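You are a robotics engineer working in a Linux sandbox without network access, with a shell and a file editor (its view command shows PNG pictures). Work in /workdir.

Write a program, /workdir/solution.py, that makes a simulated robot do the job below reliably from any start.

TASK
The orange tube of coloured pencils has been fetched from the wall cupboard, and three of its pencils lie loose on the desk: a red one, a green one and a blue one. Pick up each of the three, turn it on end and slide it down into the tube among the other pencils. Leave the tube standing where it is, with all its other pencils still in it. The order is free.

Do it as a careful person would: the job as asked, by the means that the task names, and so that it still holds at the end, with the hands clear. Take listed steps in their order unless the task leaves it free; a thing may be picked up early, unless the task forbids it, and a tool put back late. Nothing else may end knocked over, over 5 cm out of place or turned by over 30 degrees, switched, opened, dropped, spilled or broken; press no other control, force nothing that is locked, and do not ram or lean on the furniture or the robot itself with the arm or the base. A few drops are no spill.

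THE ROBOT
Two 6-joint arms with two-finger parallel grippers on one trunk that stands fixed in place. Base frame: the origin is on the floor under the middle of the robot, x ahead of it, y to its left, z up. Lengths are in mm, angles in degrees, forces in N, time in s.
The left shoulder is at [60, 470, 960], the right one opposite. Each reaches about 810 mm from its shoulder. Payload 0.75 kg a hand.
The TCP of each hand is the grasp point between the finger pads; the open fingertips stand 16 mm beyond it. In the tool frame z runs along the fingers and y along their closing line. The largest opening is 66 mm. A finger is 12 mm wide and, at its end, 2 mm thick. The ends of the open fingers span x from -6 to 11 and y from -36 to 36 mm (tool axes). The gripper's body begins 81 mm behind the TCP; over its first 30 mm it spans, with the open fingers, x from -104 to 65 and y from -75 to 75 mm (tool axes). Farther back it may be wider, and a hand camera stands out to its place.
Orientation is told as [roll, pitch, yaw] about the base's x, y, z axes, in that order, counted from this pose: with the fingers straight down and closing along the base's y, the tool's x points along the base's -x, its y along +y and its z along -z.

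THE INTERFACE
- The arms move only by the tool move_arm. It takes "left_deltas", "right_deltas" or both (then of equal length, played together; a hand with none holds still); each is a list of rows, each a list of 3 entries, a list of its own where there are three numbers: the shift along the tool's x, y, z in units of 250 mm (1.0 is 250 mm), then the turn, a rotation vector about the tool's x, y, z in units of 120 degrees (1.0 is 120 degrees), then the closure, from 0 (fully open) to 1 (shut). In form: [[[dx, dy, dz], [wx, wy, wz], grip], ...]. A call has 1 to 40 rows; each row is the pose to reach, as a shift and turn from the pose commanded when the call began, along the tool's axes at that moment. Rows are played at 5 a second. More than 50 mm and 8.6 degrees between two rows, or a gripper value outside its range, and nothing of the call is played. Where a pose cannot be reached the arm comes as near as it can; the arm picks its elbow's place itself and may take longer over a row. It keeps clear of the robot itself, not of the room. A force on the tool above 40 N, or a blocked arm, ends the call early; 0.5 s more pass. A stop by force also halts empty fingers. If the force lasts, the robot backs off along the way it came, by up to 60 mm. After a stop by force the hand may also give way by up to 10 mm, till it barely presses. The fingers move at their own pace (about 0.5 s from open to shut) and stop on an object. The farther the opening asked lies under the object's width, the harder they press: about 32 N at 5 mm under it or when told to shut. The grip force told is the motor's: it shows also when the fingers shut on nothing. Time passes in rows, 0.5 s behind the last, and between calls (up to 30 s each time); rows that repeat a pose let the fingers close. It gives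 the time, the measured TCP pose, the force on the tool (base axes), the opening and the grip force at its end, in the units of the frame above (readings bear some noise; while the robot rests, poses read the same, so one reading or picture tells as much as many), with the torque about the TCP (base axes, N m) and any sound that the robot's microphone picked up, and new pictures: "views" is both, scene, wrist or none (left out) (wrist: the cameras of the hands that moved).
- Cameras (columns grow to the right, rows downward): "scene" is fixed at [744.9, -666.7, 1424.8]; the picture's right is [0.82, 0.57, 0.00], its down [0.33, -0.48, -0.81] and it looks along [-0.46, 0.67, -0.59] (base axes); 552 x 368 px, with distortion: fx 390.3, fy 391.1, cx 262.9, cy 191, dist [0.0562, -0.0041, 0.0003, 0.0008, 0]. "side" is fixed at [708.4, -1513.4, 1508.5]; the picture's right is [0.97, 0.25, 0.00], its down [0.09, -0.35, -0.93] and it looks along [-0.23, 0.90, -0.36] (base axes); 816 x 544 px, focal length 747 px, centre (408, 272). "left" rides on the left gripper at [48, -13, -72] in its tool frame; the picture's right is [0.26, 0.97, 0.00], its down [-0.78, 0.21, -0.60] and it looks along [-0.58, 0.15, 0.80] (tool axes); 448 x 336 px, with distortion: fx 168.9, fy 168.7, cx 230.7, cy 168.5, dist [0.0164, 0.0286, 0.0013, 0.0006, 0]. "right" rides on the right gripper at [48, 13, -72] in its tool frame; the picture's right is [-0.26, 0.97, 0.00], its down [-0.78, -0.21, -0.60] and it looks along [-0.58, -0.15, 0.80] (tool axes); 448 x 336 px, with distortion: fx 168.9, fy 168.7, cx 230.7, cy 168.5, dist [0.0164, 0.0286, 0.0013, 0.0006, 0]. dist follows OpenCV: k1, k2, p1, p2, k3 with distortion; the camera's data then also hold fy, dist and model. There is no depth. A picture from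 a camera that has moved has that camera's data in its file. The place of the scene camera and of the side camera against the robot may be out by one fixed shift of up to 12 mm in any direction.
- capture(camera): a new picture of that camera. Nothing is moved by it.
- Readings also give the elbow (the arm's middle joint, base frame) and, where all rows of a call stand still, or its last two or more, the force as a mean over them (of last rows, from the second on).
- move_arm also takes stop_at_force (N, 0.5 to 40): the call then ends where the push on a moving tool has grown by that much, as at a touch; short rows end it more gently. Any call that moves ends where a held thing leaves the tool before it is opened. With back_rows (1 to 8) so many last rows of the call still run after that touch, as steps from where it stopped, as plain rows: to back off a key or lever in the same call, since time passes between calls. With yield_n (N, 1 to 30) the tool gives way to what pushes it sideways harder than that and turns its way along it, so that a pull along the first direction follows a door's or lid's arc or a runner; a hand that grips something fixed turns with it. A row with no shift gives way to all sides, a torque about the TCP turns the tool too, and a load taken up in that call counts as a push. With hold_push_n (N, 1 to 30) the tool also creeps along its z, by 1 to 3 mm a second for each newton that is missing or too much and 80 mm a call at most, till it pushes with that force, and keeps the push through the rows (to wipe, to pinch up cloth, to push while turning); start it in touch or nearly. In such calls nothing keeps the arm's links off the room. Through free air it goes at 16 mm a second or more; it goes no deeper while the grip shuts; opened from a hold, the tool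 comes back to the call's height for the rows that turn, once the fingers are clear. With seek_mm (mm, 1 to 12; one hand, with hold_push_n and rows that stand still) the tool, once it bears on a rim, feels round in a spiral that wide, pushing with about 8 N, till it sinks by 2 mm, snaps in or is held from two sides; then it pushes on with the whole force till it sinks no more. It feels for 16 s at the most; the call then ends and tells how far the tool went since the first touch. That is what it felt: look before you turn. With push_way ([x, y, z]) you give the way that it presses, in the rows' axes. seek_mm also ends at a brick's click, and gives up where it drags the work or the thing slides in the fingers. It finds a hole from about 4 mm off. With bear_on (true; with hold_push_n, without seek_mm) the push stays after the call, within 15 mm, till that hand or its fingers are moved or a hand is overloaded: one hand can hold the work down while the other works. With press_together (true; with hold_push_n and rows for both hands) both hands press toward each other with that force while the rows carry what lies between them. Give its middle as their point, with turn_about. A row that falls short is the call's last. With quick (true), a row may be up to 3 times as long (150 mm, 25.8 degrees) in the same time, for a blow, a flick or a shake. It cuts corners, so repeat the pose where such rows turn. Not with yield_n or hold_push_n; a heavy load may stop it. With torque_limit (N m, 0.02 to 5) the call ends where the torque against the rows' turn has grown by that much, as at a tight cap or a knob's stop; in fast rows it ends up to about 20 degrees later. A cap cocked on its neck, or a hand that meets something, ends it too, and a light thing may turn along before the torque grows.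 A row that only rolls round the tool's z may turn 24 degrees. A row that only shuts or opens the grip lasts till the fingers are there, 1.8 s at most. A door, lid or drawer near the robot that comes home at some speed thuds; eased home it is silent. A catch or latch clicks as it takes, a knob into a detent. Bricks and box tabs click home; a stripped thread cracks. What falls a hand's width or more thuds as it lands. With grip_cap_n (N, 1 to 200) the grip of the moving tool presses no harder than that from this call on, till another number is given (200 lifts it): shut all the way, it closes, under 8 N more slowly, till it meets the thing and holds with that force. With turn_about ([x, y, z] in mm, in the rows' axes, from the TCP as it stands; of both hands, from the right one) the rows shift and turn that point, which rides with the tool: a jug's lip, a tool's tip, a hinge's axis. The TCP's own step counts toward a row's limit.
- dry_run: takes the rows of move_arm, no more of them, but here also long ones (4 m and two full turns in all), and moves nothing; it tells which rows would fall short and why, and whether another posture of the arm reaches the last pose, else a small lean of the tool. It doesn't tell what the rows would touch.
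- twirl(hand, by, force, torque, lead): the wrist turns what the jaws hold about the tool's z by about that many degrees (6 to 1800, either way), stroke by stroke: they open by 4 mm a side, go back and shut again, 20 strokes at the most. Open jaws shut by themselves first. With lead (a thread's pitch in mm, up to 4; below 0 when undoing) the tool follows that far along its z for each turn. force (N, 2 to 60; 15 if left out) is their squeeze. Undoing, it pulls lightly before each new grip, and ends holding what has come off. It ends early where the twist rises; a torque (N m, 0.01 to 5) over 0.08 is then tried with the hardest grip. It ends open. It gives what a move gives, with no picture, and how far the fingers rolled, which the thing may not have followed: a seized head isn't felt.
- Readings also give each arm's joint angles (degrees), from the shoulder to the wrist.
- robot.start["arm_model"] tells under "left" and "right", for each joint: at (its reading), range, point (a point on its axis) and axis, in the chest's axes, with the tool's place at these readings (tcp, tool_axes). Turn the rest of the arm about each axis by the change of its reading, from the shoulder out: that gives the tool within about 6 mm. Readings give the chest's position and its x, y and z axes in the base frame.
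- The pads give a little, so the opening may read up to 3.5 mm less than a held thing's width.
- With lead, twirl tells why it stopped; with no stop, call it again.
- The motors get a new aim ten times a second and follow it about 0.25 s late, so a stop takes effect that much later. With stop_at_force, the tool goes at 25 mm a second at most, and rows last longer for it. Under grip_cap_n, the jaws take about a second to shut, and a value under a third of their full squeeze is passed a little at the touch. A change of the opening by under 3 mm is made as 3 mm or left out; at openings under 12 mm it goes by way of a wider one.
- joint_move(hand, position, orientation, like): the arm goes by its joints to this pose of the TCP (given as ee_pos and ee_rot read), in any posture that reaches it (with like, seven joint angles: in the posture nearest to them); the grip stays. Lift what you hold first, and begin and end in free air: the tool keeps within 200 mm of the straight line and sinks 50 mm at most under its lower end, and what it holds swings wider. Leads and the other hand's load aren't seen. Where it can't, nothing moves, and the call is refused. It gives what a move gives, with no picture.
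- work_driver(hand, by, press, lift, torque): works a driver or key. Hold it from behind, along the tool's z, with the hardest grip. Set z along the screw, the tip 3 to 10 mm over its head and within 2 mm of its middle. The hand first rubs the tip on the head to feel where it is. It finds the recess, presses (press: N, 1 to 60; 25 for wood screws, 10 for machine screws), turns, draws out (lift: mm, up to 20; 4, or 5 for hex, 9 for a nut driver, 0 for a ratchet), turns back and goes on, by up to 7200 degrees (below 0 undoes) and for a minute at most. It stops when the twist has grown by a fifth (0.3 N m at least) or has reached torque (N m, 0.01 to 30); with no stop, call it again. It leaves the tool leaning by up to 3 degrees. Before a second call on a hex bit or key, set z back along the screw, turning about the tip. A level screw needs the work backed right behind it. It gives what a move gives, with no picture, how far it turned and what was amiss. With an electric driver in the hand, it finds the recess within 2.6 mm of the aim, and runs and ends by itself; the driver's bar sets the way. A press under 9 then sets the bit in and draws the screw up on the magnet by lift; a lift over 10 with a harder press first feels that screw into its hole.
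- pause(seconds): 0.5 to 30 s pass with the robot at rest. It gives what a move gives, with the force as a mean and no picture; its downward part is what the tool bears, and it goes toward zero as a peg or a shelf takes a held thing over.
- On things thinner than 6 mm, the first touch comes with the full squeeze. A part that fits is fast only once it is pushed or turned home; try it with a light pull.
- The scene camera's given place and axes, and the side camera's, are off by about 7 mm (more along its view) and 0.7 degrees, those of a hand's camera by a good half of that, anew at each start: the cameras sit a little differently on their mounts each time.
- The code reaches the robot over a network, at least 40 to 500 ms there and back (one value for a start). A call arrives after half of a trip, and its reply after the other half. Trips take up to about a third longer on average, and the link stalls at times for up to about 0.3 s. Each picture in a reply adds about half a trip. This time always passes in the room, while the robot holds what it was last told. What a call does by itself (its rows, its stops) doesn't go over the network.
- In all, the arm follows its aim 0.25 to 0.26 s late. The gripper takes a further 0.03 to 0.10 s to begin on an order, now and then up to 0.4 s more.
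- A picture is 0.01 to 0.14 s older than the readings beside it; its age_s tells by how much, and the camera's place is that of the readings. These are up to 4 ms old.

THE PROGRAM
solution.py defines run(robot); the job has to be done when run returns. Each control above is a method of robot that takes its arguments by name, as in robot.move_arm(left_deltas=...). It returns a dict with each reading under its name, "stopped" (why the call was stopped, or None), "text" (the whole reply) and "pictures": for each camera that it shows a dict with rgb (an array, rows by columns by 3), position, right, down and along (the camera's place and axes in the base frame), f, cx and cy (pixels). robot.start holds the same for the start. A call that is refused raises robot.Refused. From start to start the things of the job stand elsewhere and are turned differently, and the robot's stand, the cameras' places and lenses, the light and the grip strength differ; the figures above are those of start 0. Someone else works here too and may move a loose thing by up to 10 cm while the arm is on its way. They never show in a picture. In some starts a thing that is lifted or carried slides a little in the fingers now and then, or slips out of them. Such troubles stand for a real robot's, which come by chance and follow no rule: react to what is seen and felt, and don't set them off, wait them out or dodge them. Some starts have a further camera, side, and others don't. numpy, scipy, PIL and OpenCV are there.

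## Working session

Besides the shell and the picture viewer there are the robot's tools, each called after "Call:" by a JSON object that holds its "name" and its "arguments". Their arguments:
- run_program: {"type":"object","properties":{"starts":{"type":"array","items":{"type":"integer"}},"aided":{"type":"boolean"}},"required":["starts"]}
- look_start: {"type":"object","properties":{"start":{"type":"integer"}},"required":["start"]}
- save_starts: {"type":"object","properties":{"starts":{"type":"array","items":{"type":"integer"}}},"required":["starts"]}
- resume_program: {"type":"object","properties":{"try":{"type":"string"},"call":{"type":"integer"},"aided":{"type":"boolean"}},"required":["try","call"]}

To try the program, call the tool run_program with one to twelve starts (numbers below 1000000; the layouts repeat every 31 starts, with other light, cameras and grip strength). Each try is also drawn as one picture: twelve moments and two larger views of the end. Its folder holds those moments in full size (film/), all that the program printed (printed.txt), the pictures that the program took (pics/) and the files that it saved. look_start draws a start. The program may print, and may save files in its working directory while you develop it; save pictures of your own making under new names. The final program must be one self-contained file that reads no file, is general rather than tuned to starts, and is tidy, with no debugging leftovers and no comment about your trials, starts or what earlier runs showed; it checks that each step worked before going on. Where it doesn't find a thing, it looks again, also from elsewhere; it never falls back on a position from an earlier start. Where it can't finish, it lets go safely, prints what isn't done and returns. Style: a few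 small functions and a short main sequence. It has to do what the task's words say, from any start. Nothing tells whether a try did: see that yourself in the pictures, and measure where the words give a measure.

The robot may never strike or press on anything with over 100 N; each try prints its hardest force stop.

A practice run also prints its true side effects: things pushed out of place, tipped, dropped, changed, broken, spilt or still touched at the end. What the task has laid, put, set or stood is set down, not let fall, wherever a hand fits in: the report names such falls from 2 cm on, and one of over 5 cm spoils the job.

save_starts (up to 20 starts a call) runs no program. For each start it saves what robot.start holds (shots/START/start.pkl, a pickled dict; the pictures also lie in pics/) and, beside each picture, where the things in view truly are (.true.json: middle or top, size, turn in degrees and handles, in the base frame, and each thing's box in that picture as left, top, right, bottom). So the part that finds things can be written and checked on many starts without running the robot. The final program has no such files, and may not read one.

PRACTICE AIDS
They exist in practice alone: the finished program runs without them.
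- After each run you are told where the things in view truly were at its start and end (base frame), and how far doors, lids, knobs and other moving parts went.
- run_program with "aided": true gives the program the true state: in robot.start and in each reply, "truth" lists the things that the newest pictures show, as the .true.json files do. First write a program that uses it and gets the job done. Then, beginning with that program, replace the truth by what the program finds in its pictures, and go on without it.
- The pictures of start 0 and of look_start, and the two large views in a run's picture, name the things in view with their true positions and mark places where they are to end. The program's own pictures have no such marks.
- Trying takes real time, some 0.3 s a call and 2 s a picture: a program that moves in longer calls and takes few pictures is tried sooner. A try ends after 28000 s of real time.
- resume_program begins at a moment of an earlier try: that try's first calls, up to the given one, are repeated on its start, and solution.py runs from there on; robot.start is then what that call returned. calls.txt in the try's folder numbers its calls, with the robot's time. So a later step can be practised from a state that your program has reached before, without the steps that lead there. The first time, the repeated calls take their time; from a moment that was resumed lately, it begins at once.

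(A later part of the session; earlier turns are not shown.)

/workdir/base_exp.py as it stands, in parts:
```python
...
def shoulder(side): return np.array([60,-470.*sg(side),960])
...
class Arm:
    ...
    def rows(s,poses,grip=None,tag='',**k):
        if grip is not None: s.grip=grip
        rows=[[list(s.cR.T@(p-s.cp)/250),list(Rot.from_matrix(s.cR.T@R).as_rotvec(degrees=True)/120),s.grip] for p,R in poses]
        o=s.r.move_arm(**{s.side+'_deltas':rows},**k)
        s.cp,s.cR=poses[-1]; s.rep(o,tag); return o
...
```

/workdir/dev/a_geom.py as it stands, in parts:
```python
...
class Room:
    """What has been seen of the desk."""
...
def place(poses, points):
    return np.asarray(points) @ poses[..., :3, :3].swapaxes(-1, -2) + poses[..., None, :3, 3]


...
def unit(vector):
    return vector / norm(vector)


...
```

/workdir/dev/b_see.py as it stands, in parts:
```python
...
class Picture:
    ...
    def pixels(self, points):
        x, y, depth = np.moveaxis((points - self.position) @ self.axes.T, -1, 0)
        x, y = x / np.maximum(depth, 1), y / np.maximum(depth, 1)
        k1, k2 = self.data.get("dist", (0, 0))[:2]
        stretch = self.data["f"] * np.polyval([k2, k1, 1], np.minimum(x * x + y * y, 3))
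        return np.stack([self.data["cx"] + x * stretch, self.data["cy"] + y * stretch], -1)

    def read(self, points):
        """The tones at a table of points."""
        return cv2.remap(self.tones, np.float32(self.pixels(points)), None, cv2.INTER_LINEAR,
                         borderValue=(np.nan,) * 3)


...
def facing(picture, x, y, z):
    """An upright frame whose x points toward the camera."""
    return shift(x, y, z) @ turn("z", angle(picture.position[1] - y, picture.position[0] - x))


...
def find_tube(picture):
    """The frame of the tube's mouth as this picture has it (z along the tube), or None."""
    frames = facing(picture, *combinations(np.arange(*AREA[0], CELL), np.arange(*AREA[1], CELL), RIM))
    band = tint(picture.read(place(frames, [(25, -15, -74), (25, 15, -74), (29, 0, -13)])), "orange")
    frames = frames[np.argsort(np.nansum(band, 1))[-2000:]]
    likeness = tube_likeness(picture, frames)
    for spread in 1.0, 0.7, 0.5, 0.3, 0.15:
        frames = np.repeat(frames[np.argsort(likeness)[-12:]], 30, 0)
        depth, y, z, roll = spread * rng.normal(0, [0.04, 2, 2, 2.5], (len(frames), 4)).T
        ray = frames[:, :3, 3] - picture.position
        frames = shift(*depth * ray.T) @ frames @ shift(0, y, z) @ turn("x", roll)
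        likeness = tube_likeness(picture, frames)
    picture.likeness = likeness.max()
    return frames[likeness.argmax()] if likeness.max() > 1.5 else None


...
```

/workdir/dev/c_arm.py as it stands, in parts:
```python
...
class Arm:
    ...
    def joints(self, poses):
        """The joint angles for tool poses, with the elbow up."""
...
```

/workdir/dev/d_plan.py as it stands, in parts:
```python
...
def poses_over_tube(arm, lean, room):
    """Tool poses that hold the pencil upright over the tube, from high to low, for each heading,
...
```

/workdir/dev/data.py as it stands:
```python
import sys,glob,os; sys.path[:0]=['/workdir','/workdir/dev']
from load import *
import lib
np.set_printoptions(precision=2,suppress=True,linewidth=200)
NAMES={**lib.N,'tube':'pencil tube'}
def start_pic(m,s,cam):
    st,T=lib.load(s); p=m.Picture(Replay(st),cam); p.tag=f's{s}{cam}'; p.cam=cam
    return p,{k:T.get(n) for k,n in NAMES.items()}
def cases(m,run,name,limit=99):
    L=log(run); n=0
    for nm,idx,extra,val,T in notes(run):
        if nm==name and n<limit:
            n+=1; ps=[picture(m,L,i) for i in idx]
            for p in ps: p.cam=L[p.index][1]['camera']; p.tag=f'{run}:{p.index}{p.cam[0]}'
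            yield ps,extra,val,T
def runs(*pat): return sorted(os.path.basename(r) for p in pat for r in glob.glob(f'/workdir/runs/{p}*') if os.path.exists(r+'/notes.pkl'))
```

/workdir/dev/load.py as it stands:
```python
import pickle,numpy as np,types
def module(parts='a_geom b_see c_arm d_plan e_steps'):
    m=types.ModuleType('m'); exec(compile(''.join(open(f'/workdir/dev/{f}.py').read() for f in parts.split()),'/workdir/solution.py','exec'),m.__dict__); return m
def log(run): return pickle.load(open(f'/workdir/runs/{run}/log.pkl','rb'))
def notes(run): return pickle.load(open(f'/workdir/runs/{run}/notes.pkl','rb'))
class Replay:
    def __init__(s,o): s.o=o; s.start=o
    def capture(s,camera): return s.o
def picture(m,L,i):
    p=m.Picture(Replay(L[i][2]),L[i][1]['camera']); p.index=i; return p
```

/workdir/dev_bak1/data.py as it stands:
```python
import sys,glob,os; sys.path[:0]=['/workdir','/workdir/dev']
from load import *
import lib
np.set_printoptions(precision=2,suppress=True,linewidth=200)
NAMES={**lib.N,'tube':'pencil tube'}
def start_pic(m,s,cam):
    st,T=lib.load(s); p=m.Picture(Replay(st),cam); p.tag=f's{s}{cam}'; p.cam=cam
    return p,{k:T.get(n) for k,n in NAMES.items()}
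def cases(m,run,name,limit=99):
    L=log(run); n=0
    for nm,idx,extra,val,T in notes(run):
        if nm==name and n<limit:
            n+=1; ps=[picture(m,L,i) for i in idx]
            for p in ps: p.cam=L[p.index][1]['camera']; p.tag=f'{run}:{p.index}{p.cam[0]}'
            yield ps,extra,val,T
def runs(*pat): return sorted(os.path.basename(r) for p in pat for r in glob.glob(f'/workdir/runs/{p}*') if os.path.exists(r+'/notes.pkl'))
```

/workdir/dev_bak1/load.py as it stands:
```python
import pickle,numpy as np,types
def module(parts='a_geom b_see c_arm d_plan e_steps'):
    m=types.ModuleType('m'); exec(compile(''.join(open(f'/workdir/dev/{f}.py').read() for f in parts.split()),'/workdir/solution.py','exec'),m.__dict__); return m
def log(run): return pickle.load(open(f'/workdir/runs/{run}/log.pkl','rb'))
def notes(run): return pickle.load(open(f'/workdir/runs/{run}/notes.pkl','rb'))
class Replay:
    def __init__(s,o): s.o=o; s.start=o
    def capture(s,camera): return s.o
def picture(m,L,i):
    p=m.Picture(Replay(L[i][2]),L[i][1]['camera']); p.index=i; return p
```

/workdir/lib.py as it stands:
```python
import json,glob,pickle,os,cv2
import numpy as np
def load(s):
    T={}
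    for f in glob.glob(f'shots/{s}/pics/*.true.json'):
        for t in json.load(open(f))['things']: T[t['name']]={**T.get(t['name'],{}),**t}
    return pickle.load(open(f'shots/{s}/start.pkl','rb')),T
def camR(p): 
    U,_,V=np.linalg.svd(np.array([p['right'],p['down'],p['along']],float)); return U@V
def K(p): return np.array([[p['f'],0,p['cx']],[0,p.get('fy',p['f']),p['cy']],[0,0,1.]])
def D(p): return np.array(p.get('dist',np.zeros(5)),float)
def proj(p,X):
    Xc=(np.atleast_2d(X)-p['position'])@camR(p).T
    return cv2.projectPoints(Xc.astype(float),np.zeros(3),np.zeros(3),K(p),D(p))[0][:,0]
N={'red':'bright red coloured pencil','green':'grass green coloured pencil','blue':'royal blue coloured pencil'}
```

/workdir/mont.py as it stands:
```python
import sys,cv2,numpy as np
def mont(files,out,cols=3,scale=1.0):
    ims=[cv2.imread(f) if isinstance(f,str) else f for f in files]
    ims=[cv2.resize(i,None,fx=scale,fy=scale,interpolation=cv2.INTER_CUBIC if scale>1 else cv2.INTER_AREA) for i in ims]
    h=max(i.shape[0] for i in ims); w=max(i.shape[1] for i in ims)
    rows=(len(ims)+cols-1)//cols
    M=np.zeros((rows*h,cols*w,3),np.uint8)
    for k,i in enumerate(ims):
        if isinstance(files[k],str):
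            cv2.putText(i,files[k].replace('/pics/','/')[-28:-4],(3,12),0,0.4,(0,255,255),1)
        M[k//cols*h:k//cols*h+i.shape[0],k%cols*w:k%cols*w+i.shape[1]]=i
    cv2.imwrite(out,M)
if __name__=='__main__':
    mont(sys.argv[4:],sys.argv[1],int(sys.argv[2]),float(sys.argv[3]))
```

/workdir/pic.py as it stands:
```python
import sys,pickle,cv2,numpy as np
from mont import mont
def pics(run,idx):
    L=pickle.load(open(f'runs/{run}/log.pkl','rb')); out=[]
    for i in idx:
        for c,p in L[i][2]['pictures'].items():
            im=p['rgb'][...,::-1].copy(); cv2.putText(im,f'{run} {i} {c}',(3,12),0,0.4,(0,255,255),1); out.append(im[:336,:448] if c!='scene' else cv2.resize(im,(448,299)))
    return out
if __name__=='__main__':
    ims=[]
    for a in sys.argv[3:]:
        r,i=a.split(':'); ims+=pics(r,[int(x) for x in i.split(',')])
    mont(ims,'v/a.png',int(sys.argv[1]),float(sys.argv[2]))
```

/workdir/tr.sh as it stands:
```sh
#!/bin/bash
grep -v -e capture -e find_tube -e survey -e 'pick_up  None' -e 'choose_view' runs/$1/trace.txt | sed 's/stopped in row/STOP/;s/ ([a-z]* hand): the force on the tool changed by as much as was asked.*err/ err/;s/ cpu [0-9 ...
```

```bash
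cd /workdir; ./tr.sh 012_start5 175 | head -44; echo; ./tr.sh 012_start0 150 | grep STOP | sed -n '1,16p'
```

```text
1 t 2.1 l 7 [301.3,300.7,1161.0] [-24.5,-16.5,-8.3] F [9.2,-3.3,11.4] w 66.0 err [1.3 0.7 1. ] 0.8deg q [-22 -14 89 -20 84 -11]
2 t 4.2 r 6 [301.0,-299.1,1157.6] [24.4,-16.2,8.2] F [8.9,3.2,9.1] w 66.0 err [ 1. 0.9 -2.4] 1.1deg q [ 22 -14 89 20 83 12]
 locate_tube tube True [513.1 106.6] [2.6,2.2,0.9] TRUE [505.0,119.0,833.0] 0
 find_pencil red <[428.8 262.4 753.5] hd -87> TRUE [435.0,265.0,753.0] 90
 find_pencil green <[ 492.8 -125.5 753.5] hd -90> TRUE [485.0,-104.0,753.0] 90
 find_pencil blue <[ 412.2 -237.5 753.5] hd -92> TRUE [405.0,-235.0,753.0] 90
 choose_grasp G(0.5 left red pt=False lean=20) 
6 t 9.4 l 11 [395.1,341.3,1000.4] [7.5,-4.4,-86.9] F [2.7,-0.8,7.0] w 66.0 err [-0.1 0. 7.1] 1.2deg q [-20 7 96 -1 69 66]
 locate_tube tube True [514.5 107.6] [3.1,2.6] TRUE [505.0,119.0,833.0] 0
 find_pencil red <[440.1 262.6 753.5] hd -87> TRUE [435.0,265.0,753.0] 90
9 t 12.9 l 8 [439.8,331.8,806.0] [0.4,-20.8,-87.1] F [4.3,-0.2,6.0] w 66.0 err [ 3.6 -2.3 6.2] 0.9deg q [-10 35 102 -31 42 100]
 locate_tube tube True [542.1 68.3] [2.6] TRUE [505.0,119.0,833.0] 0
 find_pencil red <[439.1 264.4 753.5] hd -87> TRUE [435.0,265.0,753.0] 90
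11 t 14.6 l 1 [434.7,334.2,783.7] [-0.2,-20.3,-87.1] F [5.0,-0.9,6.0] w 33.1 err [ 3.2 -4.1 5.1] 1.2deg q [-10 38 103 -32 40 102]
12 t 17.1 l 15 8 [433.4,334.4,768.5] [-0.2,-20.5,-87.0] F [-3.6,0.4,1.5] w 33.4 STOP 8 err [ 1.9 -3.9 33.8] 1.3deg q [-10 40 103 -34 37 104]
13 t 18.5 l 2 [433.4,334.2,768.7] [-0.3,-20.5,-87.0] F [-1.5,-1.0,1.5] w 6.2 err [ 0. -0.2 0.2] 0.1deg q [-10 40 103 -34 38 104]
14 t 20.7 l 7 [433.8,335.7,953.6] [-1.3,-19.6,-86.1] F [-2.2,0.9,-9.4] w 5.8 err [ -1.4 -0.2 -11.2] 1.3deg q [-10 19 92 -21 67 84]
 pick_up G(0.5 left red pt=False lean=20) 
15 t 27.4 l 28 [538.9,78.1,1164.0] [-0.1,69.4,95.9] F [-25.5,11.1,-10.6] w 5.5 err [-2. -1.4 -1.1] 0.6deg q [ -24 43 38 -62 66 -111]
16 t 28.6 l 2 [542.4,76.5,1124.0] [0.2,69.0,96.2] F [15.0,-6.1,8.4] w 5.5 err [ 1.5 -3. -6.1] 1.0deg q [ -24 43 45 -65 63 -104]
17 t 35.1 r 28 [502.7,-51.6,1016.1] [-69.8,4.1,169.2] F [-13.3,-8.6,-0.1] w 66.0 err [-0.5 -2.7 -1.8] 1.0deg q [ 30 38 74 84 44 164]
19 t 40.8 r 21 [450.2,-11.6,1011.0] [57.7,5.0,-58.1] F [5.5,9.7,1.5] w 66.0 err [ 1.6 -0.2 -8.3] 0.9deg q [ 55 31 79 -52 22 157]
 measure_held red ([500.2 124.3] [ 43.2 -74.6 53.2] [-0.048 0.053 0.997]) [2.2,2.2] TRUE [547.0,55.0,1053.0] 174 [505.0,119.0] 0
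 line_up SETBACK the tube is not under the hand
 insert SETBACK the tube is not under the hand
21 t 44.9 r 13 [303.5,-298.7,1157.0] [23.9,-16.7,8.2] F [10.3,5.4,8.3] w 66.0 err [ 3.5 1.3 -3. ] 0.6deg q [ 22 -13 89 19 83 12]
 locate_tube tube True [512. 105.9] [2.1,1.0] TRUE [505.0,119.0,833.0] 0
 find_pencil green <[ 495.3 -108.6 753.5] hd -92> TRUE [485.0,-104.0,753.0] 90
 find_pencil blue <[ 412.3 -237.6 753.5] hd -92> TRUE [405.0,-235.0,753.0] 90
24 t 48.1 l 5 [515.6,113.2,1152.6] [3.6,69.2,87.7] F [-12.3,3.7,-9.3] w 5.5 err [ 2.4 -3.9 -12.5] 1.5deg q [ -20 43 40 -67 80 -103]
25 t 49.4 l 2 [516.9,113.5,1115.7] [3.9,68.8,87.5] F [24.7,-8.3,6.3] w 5.5 err [ 3.7 -3.6 -14.4] 1.8deg q [-20 43 46 -68 78 -97]
26 t 55.7 r 27 [489.0,-17.8,1016.7] [-69.6,4.0,177.0] F [-14.4,-11.0,0.9] w 66.0 err [-0.8 -2.3 -1.2] 1.0deg q [ 33 43 66 79 50 168]
28 t 61.4 r 21 [421.1,26.6,1012.9] [57.7,4.9,-57.8] F [5.1,7.9,3.5] w 66.0 err [ 2.5 0.4 -6.4] 0.8deg q [ 61 34 74 -54 27 161]
 measure_held red ([500.5 127.7] [ 10. -33.8 44.5] [-0.002 0.09 0.996]) [3.1,2.6] TRUE [515.0,92.0,1047.0] 175 [505.0,119.0] 0
30 t 63.8 l 4 [531.2,133.1,1111.8] [13.3,63.9,96.2] F [19.6,-6.1,7.1] w 5.5 err [ 1.9 -2.2 -7.2] 1.2deg q [ -18 47 37 -64 84 -105]
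32 t 69.5 r 21 [487.7,-14.4,1017.8] [-69.3,4.0,176.9] F [-14.3,-8.6,0.9] w 66.0 err [-2.1 1.1 -0.1] 1.2deg q [ 33 43 66 78 49 169]
 measure_held red ([505.7 127.6] [15.3 -2.8 34.9] [ 0.058 -0.011 0.998]) [2.6,3.1] TRUE [525.0,118.0,1037.0] 176 [505.0,119.0] 0
 line_up 1072.6068095948085 
34 t 71.6 l 20 5 [532.0,133.5,1105.6] [13.5,63.8,96.7] F [6.5,-3.3,2.0] w 5.5 STOP 3 err [ 5.7 -1.8 24.5] 1.3deg q [ -18 47 39 -64 83 -104]
35 t 72.8 l 19 5 [531.4,133.6,1102.2] [14.1,63.7,97.1] F [7.3,-2.0,0.7] w 5.5 STOP 2 err [ 2.2 0.1 32.6] 0.3deg q [ -18 47 39 -64 83 -104]
36 t 74.1 l 17 5 [531.8,133.6,1101.8] [13.5,63.7,96.4] F [13.5,-4.4,5.2] w 5.5 STOP 2 err [ 2.9 -0. 32.2] 0.3deg q [ -18 47 39 -64 83 -104]
37 t 75.7 l 4 [531.1,134.2,1106.7] [13.9,64.4,97.1] F [30.3,-8.7,6.6] w 5.5 err [ 1.8 -1.1 -12.3] 1.0deg q [ -17 46 40 -64 83 -104]
39 t 81.5 r 21 [419.5,25.9,1031.7] [59.3,6.1,-58.0] F [0.6,1.0,5.9] w 66.0 err [ 0.9 -0.3 12.4] 1.4deg q [ 61 33 74 -54 27 161]
 measure_held red ([503.6 129.8] [14.7 -2.5 33. ] [0.074 0.005 0.997]) [3.1,2.5] TRUE [525.0,118.0,1037.0] 176 [505.0,119.0] 0

12 t 13.2 r 15 8 [406.5,-209.4,768.1] [0.1,-9.8,-92.4] F [-3.8,-3.4,-0.2] w 32.9 STOP 9 err [ 2.2 4.5 33.3] 1.1deg q [ 40 49 82 -9 56 138]
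27 t 48.0 r 20 5 [555.7,-16.3,1109.1] [-30.4,77.6,-125.7] F [-1.5,-0.8,-0.8] w 6.2 STOP 3 err [ 2.3 -0.4 37.4] 0.6deg q [ 28 53 36 77 58 104]
28 t 48.9 r 20 5 [555.8,-16.4,1109.4] [-29.7,77.8,-125.0] F [-17.7,-9.3,-4.4] w 6.2 STOP 2 err [ 3.1 -0.1 39.8] 0.2deg q [ 28 53 36 77 58 103]
29 t 50.0 r 20 5 [555.9,-16.2,1111.8] [-29.6,77.9,-124.9] F [-21.6,-10.9,-6.1] w 6.2 STOP 3 err [ 3.2 0.2 42.2] 0.1deg q [ 28 53 36 77 58 104]
45 t 85.2 r 19 6 [532.3,10.6,1110.2] [-8.8,74.9,-104.5] F [-9.3,-5.6,-3.8] w 6.2 STOP 2 err [ 4.2 5.1 20.9] 1.5deg q [ 32 51 37 70 54 106]
46 t 86.5 r 19 6 [532.2,10.7,1110.1] [-9.3,75.0,-105.1] F [-9.3,-5.1,-4.3] w 6.2 STOP 3 err [-0.1 3. 37.4] 0.2deg q [ 32 51 37 70 54 106]
47 t 87.6 r 19 6 [532.1,10.7,1109.9] [-7.8,75.1,-103.5] F [0.0,0.1,-0.6] w 6.2 STOP 3 err [-0.1 2.9 37.2] 0.4deg q [ 32 51 37 70 54 105]
63 t 123.4 r 22 7 [509.9,-17.3,1111.9] [10.4,80.3,-85.9] F [5.0,2.1,0.7] w 6.2 STOP 3 err [-3.9 1.3 41.1] 0.3deg q [31 41 57 85 52 85]
64 t 124.7 r 22 7 [509.7,-17.9,1110.3] [10.1,80.3,-86.2] F [1.5,1.5,-1.2] w 6.2 STOP 4 err [-3.5 -0.6 40.9] 0.1deg q [31 41 57 85 52 85]
65 t 125.8 r 21 7 [509.8,-18.0,1110.2] [11.0,80.3,-85.3] F [7.4,4.0,2.1] w 6.2 STOP 3 err [-3. -0.1 40.8] 0.2deg q [31 41 57 85 52 84]
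103 t 199.9 l 14 8 [433.6,285.4,769.7] [-1.0,-19.9,-90.4] F [-3.7,1.9,1.9] w 33.2 STOP 7 err [-0.9 -3.8 32.9] 1.3deg q [-17 42 99 -32 39 98]
118 t 236.9 l 13 5 [515.3,-8.5,1091.3] [-9.6,67.7,98.3] F [11.9,-7.8,3.7] w 6.2 STOP 3 err [-0.1 -5. 3. ] 1.5deg q [ -37 41 54 -59 37 -109]
139 t 283.5 l 14 6 [546.8,5.1,1095.8] [6.3,68.1,113.8] F [14.6,-10.3,4.4] w 6.2 STOP 3 err [1.1 0.1 9.4] 0.6deg q [ -34 46 45 -58 44 -116]
140 t 284.6 l 13 6 [547.5,6.2,1084.6] [6.9,67.8,114.9] F [-13.4,7.0,-6.8] w 6.2 STOP 3 err [ 2.3 0.2 12.9] 0.7deg q [ -34 46 47 -60 42 -114]
155 t 319.1 l 17 7 [539.4,37.8,1104.9] [8.7,76.1,115.8] F [5.2,-2.5,0.0] w 6.2 STOP 3 err [ 3.2 1. 28.6] 0.2deg q [-30 39 60 -79 42 -94]
156 t 320.1 l 17 7 [538.7,37.8,1102.3] [8.2,76.3,115.2] F [6.1,-2.7,1.2] w 6.2 STOP 2 err [ 0.6 2.2 30.5] 0.3deg q [-30 39 60 -80 42 -93]
```

```bash
cd /workdir && ./tr.sh 012_start8 200 | grep -n -e REACH -e SETBACK -e 'left the' -e choose_grasp -e FLIP | head -24; grep -B3 'measure_held SETBACK' runs/012_start{2,23,8,5}/trace.txt | grep -e capture -e SETB | cut -c10-100
```

```text
7: choose_grasp G(1.1 left red pt=False lean=38) 
27:23 t 37.0 l 4 [536.1,228.8,1153.8] [8.0,49.6,89.9] F [-14.0,2.2,-6.3] w 5.5 REACH err [-5.9 -5.6 33.6] 0.4deg q [ -10 55 6 -54 108 -120]
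28: line_up SETBACK the left arm was stopped on its way
29: insert SETBACK the left arm was stopped on its way
39:33 t 61.2 l 4 [539.0,236.3,1150.9] [8.8,49.9,91.4] F [-23.8,3.2,-11.7] w 5.5 REACH err [-2.8 5.7 40.4] 1.0deg q [ -9 53 11 -54 107 -118]
40: line_up SETBACK the left arm was stopped on its way
41: insert SETBACK the left arm was stopped on its way
51:43 t 83.4 l 4 [539.2,237.9,1153.7] [8.4,50.0,90.5] F [-17.1,3.9,-7.2] w 5.5 REACH err [-4.9 -0.7 37.1] 0.6deg q [ -9 56 5 -55 109 -120]
52: line_up SETBACK the left arm was stopped on its way
53: insert SETBACK the left arm was stopped on its way
62: measure_held SETBACK the red pencil is not seen over the tube
63: line_up SETBACK the red pencil is not seen over the tube
64: insert SETBACK the red pencil is not seen over the tube
74:62 t 117.8 l 4 [530.4,229.2,1147.4] [6.5,51.0,83.3] F [-2.4,-1.0,-2.1] w 5.5 REACH err [-12.2 -6.8 23.7] 1.7deg q [ -10 57 4 -57 111 -116]
75: line_up SETBACK the left arm was stopped on its way
76: insert SETBACK the left arm was stopped on its way
86:72 t 140.2 l 4 [538.7,241.6,1159.5] [8.4,51.6,90.4] F [-15.8,1.8,-7.7] w 5.5 REACH err [-6.4 2.1 43.9] 1.2deg q [ -8 55 6 -56 109 -119]
87: line_up SETBACK the left arm was stopped on its way
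88: insert SETBACK the left arm was stopped on its way
98:82 t 163.1 l 4 [537.3,239.7,1161.3] [7.7,50.1,90.5] F [-12.4,2.6,-4.6] w 5.5 REACH err [-4. 5.7 36.1] 0.7deg q [ -9 55 4 -55 109 -121]
99: line_up SETBACK the left arm was stopped on its way
100: insert SETBACK the left arm was stopped on its way
156: choose_grasp G(2.5 right blue pt=False lean=10) 
180: choose_grasp G(0.7 left blue pt=False lean=30) 
start2/trace.txt-18 capture {'camera': 'right'}
start2/trace.txt-20 capture {'camera': 'right'}
start2/trace.txt:    measure_held SETBACK the tube is not where it was
start23/trace.txt-18 capture {'camera': 'right'}
start23/trace.txt-20 capture {'camera': 'right'}
start23/trace.txt:    measure_held SETBACK the red pencil is not seen over the tube
start8/trace.txt-50 capture {'camera': 'right'}
start8/trace.txt-52 capture {'camera': 'right'}
start8/trace.txt:    measure_held SETBACK the red pencil is not seen over the tube
start5/trace.txt-46 capture {'camera': 'right'}
start5/trace.txt-48 capture {'camera': 'right'}
start5/trace.txt:    measure_held SETBACK the red pencil is not seen over the tube
start5/trace.txt-70 capture {'camera': 'right'}
start5/trace.txt-72 capture {'camera': 'right'}
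start5/trace.txt:    measure_held SETBACK the red pencil is not seen over the tube
```

```bash
cd /workdir && grep -A8 -m1 'survey SETBACK' runs/012_start5/trace.txt | cut -c1-80 | head -3; python pic.py 4 0.9 012_start2:18,20 012_start23:18,20 012_start8:50,52 012_start5:46,48,22,23,74,75
```

```text
    survey SETBACK the tube is not seen standing on the desk
82 t 164.3 r 4 rows  [301.1, -304.0, 1159.8] [24.3, -16.8, 8.3] F [10.1, 1.8, 9.
83 capture {'camera': 'scene'}
```

View /workdir/v/a.png

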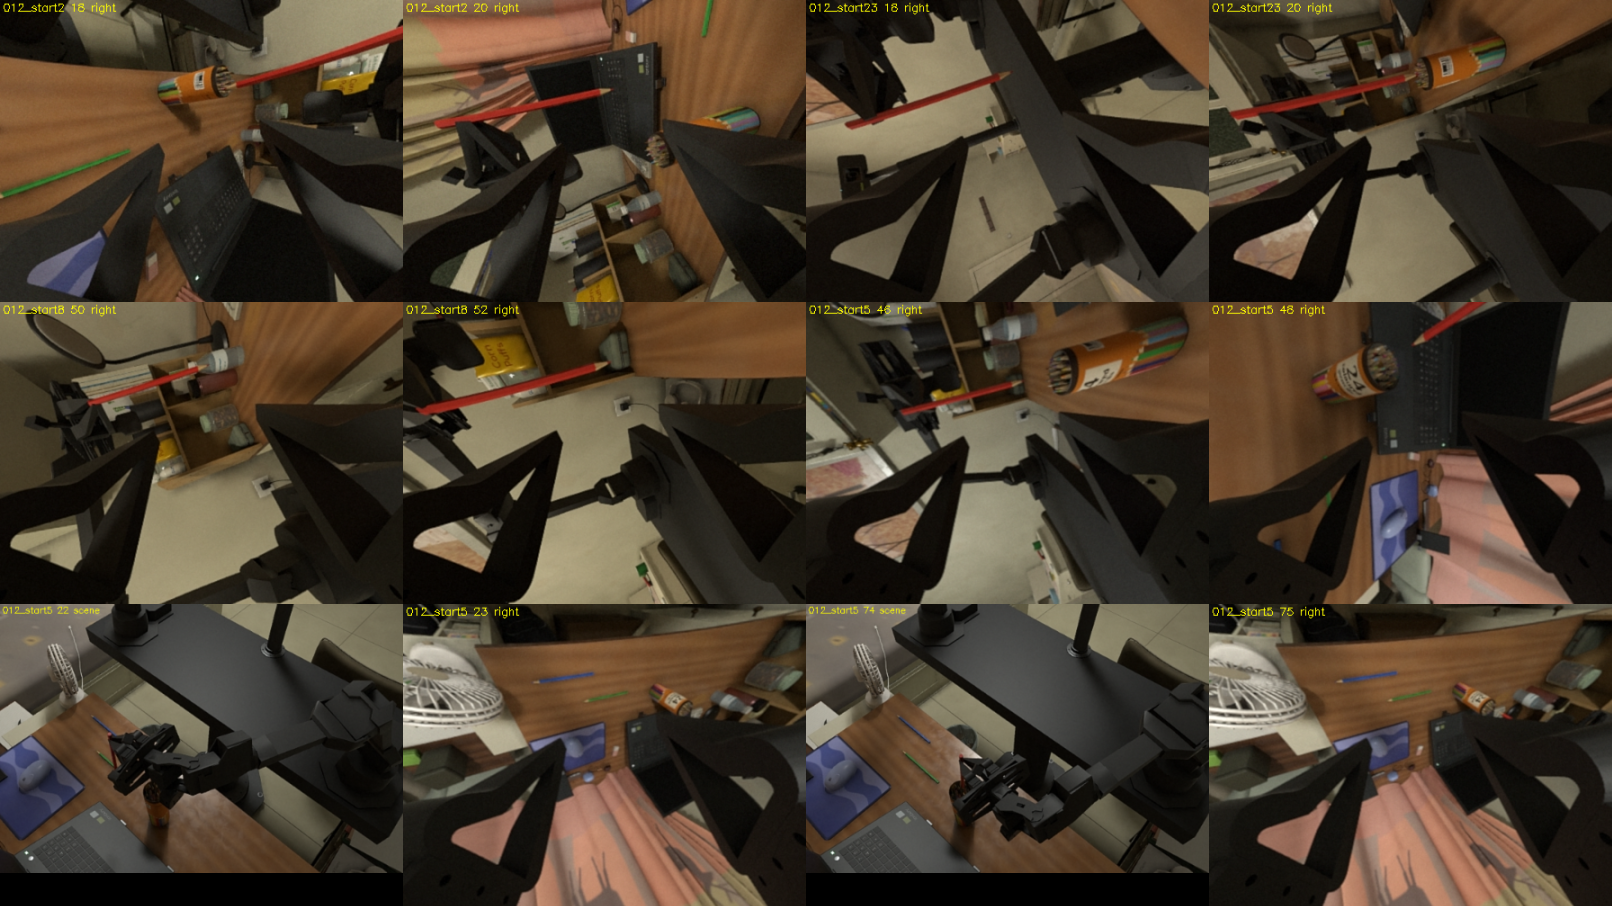

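```bash
cd /workdir && cat > dev/t_tube.py <<'E'
from data import *
import cv2,time
from mont import mont
m=module(); rows=[]; ims=[]; t0=time.time()
step=int(sys.argv[1])
for r in runs(*sys.argv[2:]):
    L=log(r); tube=None; n=0
    for i,(nm,k,o) in enumerate(L[:200]):
        for t in o.get('truth',[]):
            if t['name']=='pencil tube': tube=np.r_[t['centre'][:2],916.]
        if nm!='capture': continue
        n+=1
        if n%step: continue
        p=picture(m,L,i); F=m.find_tube(p); F=p.best
        a=np.degrees(np.arccos(min(1,m.unit(F[:3,3]-p.position)@m.unit(tube-p.position))))
        vis=np.isfinite(p.read(m.place(m.facing(p,*tube),[(29*np.cos(h),29*np.sin(h),-z) for h in np.linspace(-1.5,1.5,5) for z in (0,25,50,75)])[None])[...,0]).mean()*((tube-p.position)@p.axes[2]>0)
        d=np.linalg.norm(tube-p.position); rows.append((p.likeness,a,vis,d,k['camera']=='scene'))
        if (a>10 and p.likeness>1.4) or (vis>.95 and d>150 and (p.likeness<1.8 or a>10)):
            im=p.data['rgb'][...,::-1].copy(); u=p.pixels(m.place(F,[(0,-29,0),(0,29,0),(0,29,-166),(0,-29,-166)])); cv2.polylines(im,[np.int32(u)],True,(0,255,0)); cv2.putText(im,f'{r} {i} {p.likeness:.1f} a{a:.0f}',(3,20),0,.7,(0,255,255),2); ims.append(cv2.resize(im,(448,336)))
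R=np.array(rows); ok=R[:,1]<10
print(len(R),time.time()-t0,'true fully visible',np.percentile(R[ok&(R[:,2]>.95),0],[0,2,5,10,50]),'false',np.percentile(R[~ok,0],[50,75,90,95,100]),(~ok).sum(),len(ims))
mont(ims[::max(1,-(-len(ims)//20))],'/workdir/v/a.png',5,.65)
E
cd dev; sed -i 's/    picture.likeness = likeness.max()/    picture.likeness = likeness.max(); picture.best = frames[likeness.argmax()]/' b_see.py; python t_tube.py 1 012; grep -h locate_tube ../runs/012_start{8,23,2}/trace.txt | cut -c20-100 | awk 'NR<9'
```

```text
435 18.633016109466553 true fully visible [1.29 1.35 1.39 1.94 2.96] false [1.09 1.32 1.5  1.52 1.77] 62 42
e True [499.7 220.3] [2.1, 1.9, 2.2] cpu 0.12 TRUE [514.0, 223.0, 833.0] 0
e True [501.2 226.1] [1.8, 2.0] cpu 0.12 TRUE [514.0, 223.0, 833.0] 0
e True [509.  203.4] [2.0] cpu 0.05 TRUE [514.0, 223.0, 833.0] 0
e False [509.  203.4] [1.1] cpu 0.04 TRUE [514.0, 223.0, 833.0] 0
e True [506.4 234.7] [1.4, 2.2] cpu 0.12 TRUE [514.0, 223.0, 833.0] 0
e True [507.7 235.2] [1.5, 2.2] cpu 0.08 TRUE [514.0, 223.0, 833.0] 0
e True [393.6 316.5] [1.5, 2.1] cpu 0.09 TRUE [514.0, 223.0, 833.0] 0
e True [499.8 215.8] [2.0, 2.2] cpu 0.08 TRUE [514.0, 223.0, 833.0] 0
```

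View /workdir/v/a.png

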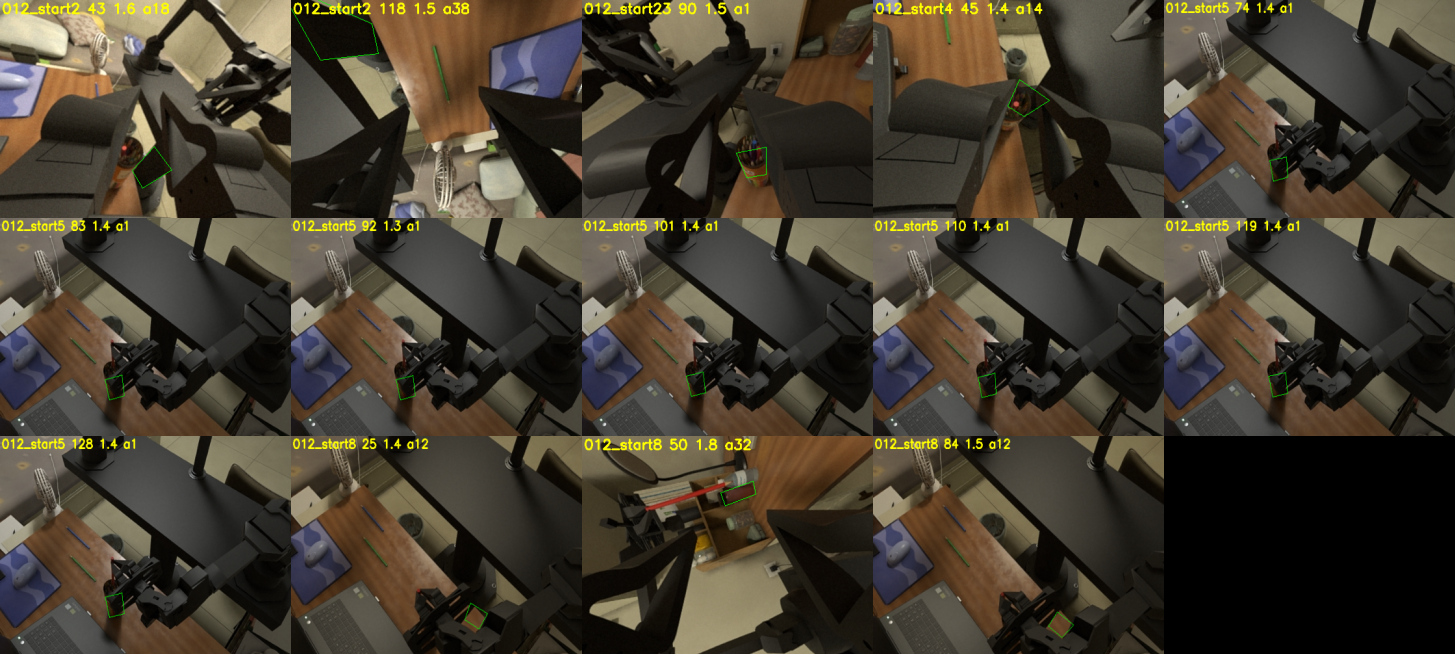

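```bash
cd /workdir/dev && python - <<'E'
from data import *
m=module()
for s in (0,3,4,5,7,8,9,13,17,19,22,23,28,30):
    st,T=lib.load(s); R=Replay(st); arms=m.Arm(R,'left'),m.Arm(R,'right'); arms[0].other,arms[1].other=arms[::-1]
    room=m.Room(); room.tube=np.array(T['pencil tube']['centre'][:2]); out=f'{s} {room.tube} sh{arms[0].shoulder.round()}'
    for a in arms:
        out+=' | '+a.side[0]
        for lean in (0,20,38):
            P,c=m.poses_over_tube(a,lean,room); q=a.joints(P); ok=np.isfinite(c)&(q[...,4].min(1)>30)&(c<8)
            if not ok.any(): out+=' --'; continue
            i=np.where(ok,q[...,2].min(1),0).argmax(); j=c.argmin()
            out+=f' {q[i,:,2].min():.0f}({q[j,:,2].min():.0f})'
    print(out)
E
for r in 0 2 4 8 23; do grep -h ' rows 8 ' ../runs/012_start$r/trace.txt | grep -E 'w 3[0-9]' | sed 's/stopped in row/STOP/;s/(.*asked//' | cut -c1-130; done | head -24
```

```text
12 t 13.2 r 15 rows 8 [406.5, -209.4, 768.1] [0.1, -9.8, -92.4] F [-3.8, -3.4, -0.2] w 32.9 STOP 9 ; the   err [ 2.2  4.5 33.3] 1.
103 t 199.9 l 14 rows 8 [433.6, 285.4, 769.7] [-1.0, -19.9, -90.4] F [-3.7, 1.9, 1.9] w 33.2 STOP 7 ; the c  err [-0.9 -3.8 32.9] 
324 t 674.9 r 15 rows 8 [484.4, -207.8, 768.4] [-0.3, -10.2, 87.4] F [0.5, -0.2, 3.2] w 33.2 STOP 9 ; the   err [ 3.9  3.7 36.7] 0
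343 t 702.0 l 14 rows 8 [379.3, 77.8, 768.6] [-1.0, -19.6, -87.9] F [-4.5, 5.4, 1.3] w 33.2 STOP 7 ; the c  err [-0.8  1.  28.4] 0
12 t 13.0 l 14 rows 8 [378.4, 285.6, 768.0] [-0.4, -9.8, -86.8] F [-5.6, 2.6, 1.4] w 33.2 STOP 7 ; the c  err [-2.7 -2.8 30.9] 0.7
55 t 87.9 r 15 rows 8 [353.9, -218.5, 766.3] [0.3, -9.8, -92.3] F [-3.7, -4.3, 0.6] w 32.8 STOP 9 ; the   err [ 3.6  2.9 31.4] 0.6
104 t 173.5 r 15 rows 8 [436.4, -197.3, 767.2] [0.1, -10.6, 87.1] F [5.8, 3.1, 2.7] w 32.0 STOP 9 ; the   err [ 1.6  1.9 35.2] 1.1
123 t 201.9 r 15 rows 8 [399.8, -144.1, 766.7] [-0.4, -10.5, -90.0] F [-1.6, -1.5, 0.6] w 33.0 STOP 8 ; the   err [ 1.6 -0.5 32. ]
12 t 15.3 l 15 rows 8 [432.0, 299.1, 767.3] [-0.4, -38.0, -91.1] F [3.4, 0.0, 1.2] w 32.5 STOP 7 ; the c  err [-0.4 -4.3 35.3] 1.0
57 t 101.0 r 14 rows 8 [402.0, -222.3, 766.5] [-0.8, -0.4, -91.9] F [-4.7, -3.0, -0.5] w 33.0 STOP 8 ; the   err [ 0.   2.7 32.6] 
212 t 346.6 r 14 rows 8 [480.5, -205.0, 766.5] [0.5, -0.1, 88.6] F [-7.6, -4.7, -1.6] w 33.0 STOP 9 ; the   err [-2.   5.  37.2] 1
231 t 377.6 r 14 rows 8 [416.9, -138.5, 766.6] [-0.3, -0.3, -90.2] F [-5.1, -4.7, -0.3] w 33.0 STOP 8 ; the   err [-0.5 -0.7 29.7]
14 t 15.5 l 15 rows 8 [428.5, 293.2, 768.9] [-0.7, -38.3, -92.8] F [-5.1, 1.7, 2.7] w 33.4 STOP 8 ; the c  err [-3.4 -2.5 32.6] 1.
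150 t 291.7 r 14 rows 8 [397.1, -213.5, 767.9] [-0.5, -10.8, -90.5] F [-7.9, -7.2, 0.5] w 33.1 STOP 7 ; the   err [-1.3  2.2 35.3]
169 t 320.5 l 14 rows 8 [376.0, 13.5, 771.1] [0.6, -29.8, -2.3] F [-2.1, 6.7, -0.2] w 32.9 STOP 6 ; the c  err [ 2.1  1.3 31.1] 0.
12 t 14.7 l 15 rows 8 [433.6, 230.9, 768.5] [0.0, -10.2, -90.4] F [-2.2, 1.2, 2.4] w 32.8 STOP 9 ; the c  err [ 1.4 -5.  34.9] 1.3
68 t 116.8 r 15 rows 8 [400.3, -259.2, 767.4] [-0.2, -10.2, -91.5] F [-4.8, -4.2, 0.5] w 32.8 STOP 8 ; the   err [-0.3  6.1 31.6] 
102 t 177.0 r 15 rows 8 [486.2, -250.3, 769.5] [0.4, -9.7, 87.5] F [0.6, 0.7, 0.1] w 32.8 STOP 8 ; the   err [ 1.5  1.  35.9] 0.4d
121 t 206.0 r 15 rows 8 [454.4, -212.6, 767.5] [0.2, 0.2, -89.5] F [5.7, 3.2, 3.2] w 33.3 STOP 9 ; the   err [ 3.1  0.8 33.8] 1.0dTraceback (most recent call last):
  File "<stdin>", line 4, in <module>
  File "/workdir/lib.py", line 7, in load
    return pickle.load(open(f'shots/{s}/start.pkl','rb')),T
                       ~~~~^^^^^^^^^^^^^^^^^^^^^^^^^^^^^
FileNotFoundError: [Errno 2] No such file or directory: 'shots/0/start.pkl'
```

```bash
cd /workdir && cat > dev/t_reach.py <<'E'
from data import *
m=module()
for s in (0,3,4,5,7,8,9,13,17,19,22,23,28,30):
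    st,T=lib.load(s); R=Replay(st); arms=m.Arm(R,'left'),m.Arm(R,'right'); arms[0].other,arms[1].other=arms[::-1]
    room=m.Room(); room.tube=np.array(T['pencil tube']['centre'][:2]); out=f'{s} {room.tube}'
    for a in arms:
        out+=' | '+a.side[0]
        for lean in (0,20,38):
            P,c=m.poses_over_tube(a,lean,room); q=a.joints(P); ok=np.isfinite(c)&(q[...,4].min(1)>30)&(c<8)
            if not ok.any(): out+=' --'; continue
            i=np.where(ok,q[...,2].min(1),0).argmax(); j=c.argmin()
            out+=f' {q[i,:,2].min():.0f}({q[j,:,2].min():.0f} c{c[j]:.1f})'
    print(out)
E
python dev/t_reach.py
```

```text
0 [532.  -1.] | l 63(59 c0.3) 41(46 c0.5) -- | r 64(59 c0.3) 42(46 c0.5) --
3 [527. 175.] | l 96(82 c0.2) 80(69 c0.2) 59(55 c0.2) | r -- -- --
4 [359. 208.] | l 125(87 c0.0) 110(77 c0.0) 93(67 c0.0) | r -- -- --
5 [505. 119.] | l 93(72 c0.1) 77(59 c0.1) 55(54 c0.3) | r 30(35 c1.7) -- --
7 [498.  -2.] | l 69(58 c0.2) 53(52 c0.3) -- | r 72(51 c0.2) 54(53 c0.3) --
8 [514. 223.] | l 103(76 c0.1) 88(70 c0.1) 68(54 c0.2) | r -- -- --
9 [519.  -9.] | l 65(56 c0.2) 43(48 c0.4) -- | r 68(59 c0.2) 48(52 c0.3) --
13 [475.  -4.] | l 75(58 c0.1) 58(54 c0.2) 31(35 c1.1) | r 77(52 c0.1) 60(55 c0.2) 34(38 c0.9)
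17 [457.  20.] | l 84(53 c0.1) 67(52 c0.1) 44(48 c0.4) | r 74(53 c0.1) 55(55 c0.2) --
19 [459. 151.] | l 105(62 c0.0) 90(57 c0.0) 70(54 c0.1) | r -- -- --
22 [369. -28.] | l 86(55 c0.0) 71(55 c0.0) 49(49 c0.2) | r 98(59 c0.0) 83(53 c0.0) 62(54 c0.1)
23 [376. -70.] | l 77(58 c0.1) 59(54 c0.1) 33(37 c0.9) | r 105(64 c0.0) 90(58 c0.0) 70(55 c0.0)
28 [361. 221.] | l 125(87 c0.0) 110(77 c0.0) 93(67 c0.0) | r -- -- --
30 [498. 255.] | l 109(75 c0.1) 94(63 c0.1) 75(55 c0.1) | r -- -- --
```

```bash
cd /workdir && cat > mh.sh <<'E'
#!/bin/bash
grep -h -e measure_held -e 'line_up' -e 'insert' runs/$1/trace.txt | sed 's/measure_held//;s/cpu [0-9.]*//;s/  */ /g;s/\.0,/,/g;s/\.0\]/]/g;s/\[ /[/g' | cut -c1-140
E
chmod +x mh.sh; ./mh.sh 012_start23; ./mh.sh 012_start4 | head -42
```

```text
 SETBACK the red pencil is not seen over the tube
 line_up SETBACK the red pencil is not seen over the tube
 insert SETBACK the red pencil is not seen over the tube
 red ([380. -61.2] [-11.3 10.9 48. ] [-0.001 -0.049 0.999]) [3.2, 2.7] TRUE [367, -65, 1048] 177 [376, -70] 0
 red ([377.4 -64.8] [11.3 4.3 73.4] [0.095 0.022 0.995]) [2.7, 3.2] TRUE [396, -70, 1047] 176 [376, -70] 0
 red ([377.5 -64.1] [17.2 -3.2 -1. ] [0.054 0.009 0.998]) [3.3, 2.8] TRUE [398, -76, 1004] 177 [376, -70] 0
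 red ([377.7 -61.8] [8.5 -0.7 21.2] [0.096 -0.034 0.995]) [2.8, 3.2] TRUE [395, -74, 1022] 174 [376, -70] 0
 red ([378.4 -65.3] [12.3 0.2 29.9] [0.116 0.009 0.993]) [3.2, 2.8] TRUE [397, -71, 1033] 176 [376, -70] 0
 line_up 1071.5813740835229 
 red ([378.6 -66.2] [12.2 -1.2 5.3] [0.08 0.025 0.996]) [2.8, 3.3] TRUE [394, -69, 1008] 176 [376, -70] 0
 insert None 
 blue ([376.3 -79.7] [-17.9 5.2 48.2] [0.004 0.002 1. ]) [3, 3] TRUE [360, -66, 1049] 180 [376, -70] 0
 blue ([374.5 -77.6] [-7.1 -10.9 24.9] [-0.016 -0.095 0.995]) [3, 3.1] TRUE [367, -86, 1029] 176 [376, -70] 0
 line_up 1084.7982672901442 
 blue ([375.7 -77.4] [-4.5 -6.7 11.4] [-0.036 -0.074 0.997]) [3, 2.9] TRUE [368, -85, 1008] 175 [376, -70] 0
 insert None 
 green ([376. -79.3] [-14.9 5.7 54. ] [-0.004 0.002 1. ]) [3, 3] TRUE [360, -65, 1056] 179 [376, -70] 0
 green ([374.5 -77.5] [-7.4 11.7 32.4] [-0.043 0.054 0.998]) [2.9, 3] TRUE [366, -56, 1034] 176 [376, -70] 0
 line_up 1077.8241727682025 
 green ([375.5 -78. ] [-7.4 8.7 -4.4] [-0.047 0.037 0.998]) [3.1, 3] TRUE [366, -56, 1000] 176 [376, -70] 0
 insert None 
 red ([365.5 207.7] [-8.5 -12.3 53.9] [0.038 0.039 0.999]) [3.3, 3.3] TRUE [353, 200, 1054] 177 [359, 208] 0
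 red ([364.5 207.7] [12.2 -3. 33.5] [0.096 0.017 0.995]) [3.3, 3.3] TRUE [376, 208, 1034] 176 [359, 208] 0
 line_up 1083.2857967687391 
 red ([364.6 208. ] [12.3 -2.1 30.9] [0.091 0.014 0.996]) [3.3, 3.3] TRUE [376, 208, 1032] 176 [359, 208] 0
 red ([364.8 208.5] [-0.2 11.9 23.9] [0.021 0.073 0.997]) [3.2, 3.2] TRUE [358, 226, 1025] 176 [359, 208] 0
 line_up 1083.9511203562552 
 red ([365.6 207.2] [0.4 11.5 -0.3] [-0.006 0.064 0.998]) [3.2, 3.2] TRUE [357, 225, 1003] 176 [359, 208] 0
 insert None 
 blue ([361.9 201.1] [3.1 1.9 51.8] [-0.028 0.04 0.999]) [3.3, 2.8] TRUE [358, 211, 1053] 178 [359, 208] 0
 blue ([361.9 200.9] [-10.3 -13.4 24.1] [-0.033 -0.056 0.998]) [2.8, 3.3] TRUE [345, 188, 1025] 175 [359, 208] 0
 blue ([360.7 200.5] [-5.7 -11. 36.5] [-0.043 -0.066 0.997]) [3.3, 2.9] TRUE [349, 189, 1037] 174 [359, 208] 0
 line_up 1068.7368142591956 
 blue ([361.6 200.9] [-4.3 -11.4 34.9] [-0.041 -0.068 0.997]) [2.9, 3.2] TRUE [350, 189, 1036] 174 [359, 208] 0
 blue ([360.4 199.7] [12.2 -3.5 44.9] [0.052 -0.042 0.998]) [3.3, 2.8] TRUE [375, 196, 1043] 174 [359, 208] 0
 blue ([360.9 199.7] [11.7 -7.3 32.2] [0.065 -0.043 0.997]) [2.9, 3.3] TRUE [375, 194, 1030] 174 [359, 208] 0
 line_up 1065.3641641650524 
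 blue ([360.7 198.7] [10.5 -8.1 30.5] [0.072 -0.044 0.996]) [3.3, 3] TRUE [376, 193, 1029] 174 [359, 208] 0
 blue ([360.5 200.4] [9.6 12.5 34.9] [0.052 0.053 0.997]) [2.9, 3.2] TRUE [371, 221, 1033] 177 [359, 208] 0
 line_up 1065.878879457504 
 blue ([361.4 200.1] [6.9 10.8 27.5] [0.053 0.055 0.997]) [3.2, 2.9] TRUE [369, 221, 1028] 177 [359, 208] 0
 blue ([361.9 200.7] [-11.9 6.4 24.8] [-0.062 0.045 0.997]) [2.8, 3.2] TRUE [340, 215, 1027] 176 [359, 208] 0
 line_up 1071.785150810047 
 insert SETBACK the blue pencil does not go in
 blue ([361.2 200. ] [0.1 4.7 68.6] [-0.025 0.015 1. ]) [3.2, 2.9] TRUE [356, 210, 1067] 178 [359, 208] 0
 blue ([361.1 200.8] [-6.8 -12.6 20.4] [-0.035 -0.041 0.999]) [2.9, 3.2] TRUE [348, 188, 1021] 175 [359, 208] 0
 line_up 1070.4339658553527 
 blue ([361.7 200.5] [-6.2 -15.3 19.4] [-0.036 -0.042 0.998]) [3.3, 2.9] TRUE [350, 188, 1022] 175 [359, 208] 0
 blue ([361.7 200.8] [12.4 -2.9 44.9] [0.055 -0.051 0.997]) [2.9, 3.2] TRUE [376, 197, 1044] 174 [359, 208] 0
 blue ([361.4 201. ] [11.6 -7. 33.4] [0.075 -0.035 0.997]) [3.2, 2.9] TRUE [375, 195, 1031] 174 [359, 208] 0
 line_up 1066.7187213030238 
 blue ([361.4 200.9] [10.9 -6. 34.1] [0.067 -0.036 0.997]) [2.9, 3.2] TRUE [375, 196, 1033] 174 [359, 208] 0
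 blue ([360.5 200.6] [8.3 10.6 30.5] [0.037 0.06 0.997]) [3.2, 2.8] TRUE [369, 220, 1029] 177 [359, 208] 0
 line_up 1067.5874580046625 
 blue ([361.2 200.1] [8.4 10.5 18.2] [0.043 0.071 0.997]) [3, 3.2] TRUE [370, 220, 1018] 177 [359, 208] 0
 blue ([361.2 199.5] [-10.4 3.1 17.4] [-0.052 0.051 0.997]) [3.2, 2.9] TRUE [343, 213, 1019] 176 [359, 208] 0
 blue ([360.2 200.1] [-9.9 8.4 34.5] [-0.064 0.042 0.997]) [2.9, 3.2] TRUE [342, 216, 1035] 176 [359, 208] 0
 line_up 1070.0181969216662 
 insert SETBACK the blue pencil does not go in
 blue ([359.9 200.1] [3.2 5.8 56.8] [-0.025 0.043 0.999]) [3.1, 2.9] TRUE [359, 212, 1056] 178 [359, 208] 0
 blue ([359.9 199.7] [-8.6 -14. 24.1] [-0.033 -0.051 0.998]) [2.9, 3.2] TRUE [346, 186, 1025] 174 [359, 208] 0
 blue ([360.5 199.2] [-7.1 -9.7 36.9] [-0.043 -0.068 0.997]) [3.2, 2.9] TRUE [347, 187, 1035] 173 [359, 208] 0
 line_up 1070.128027923582 
```

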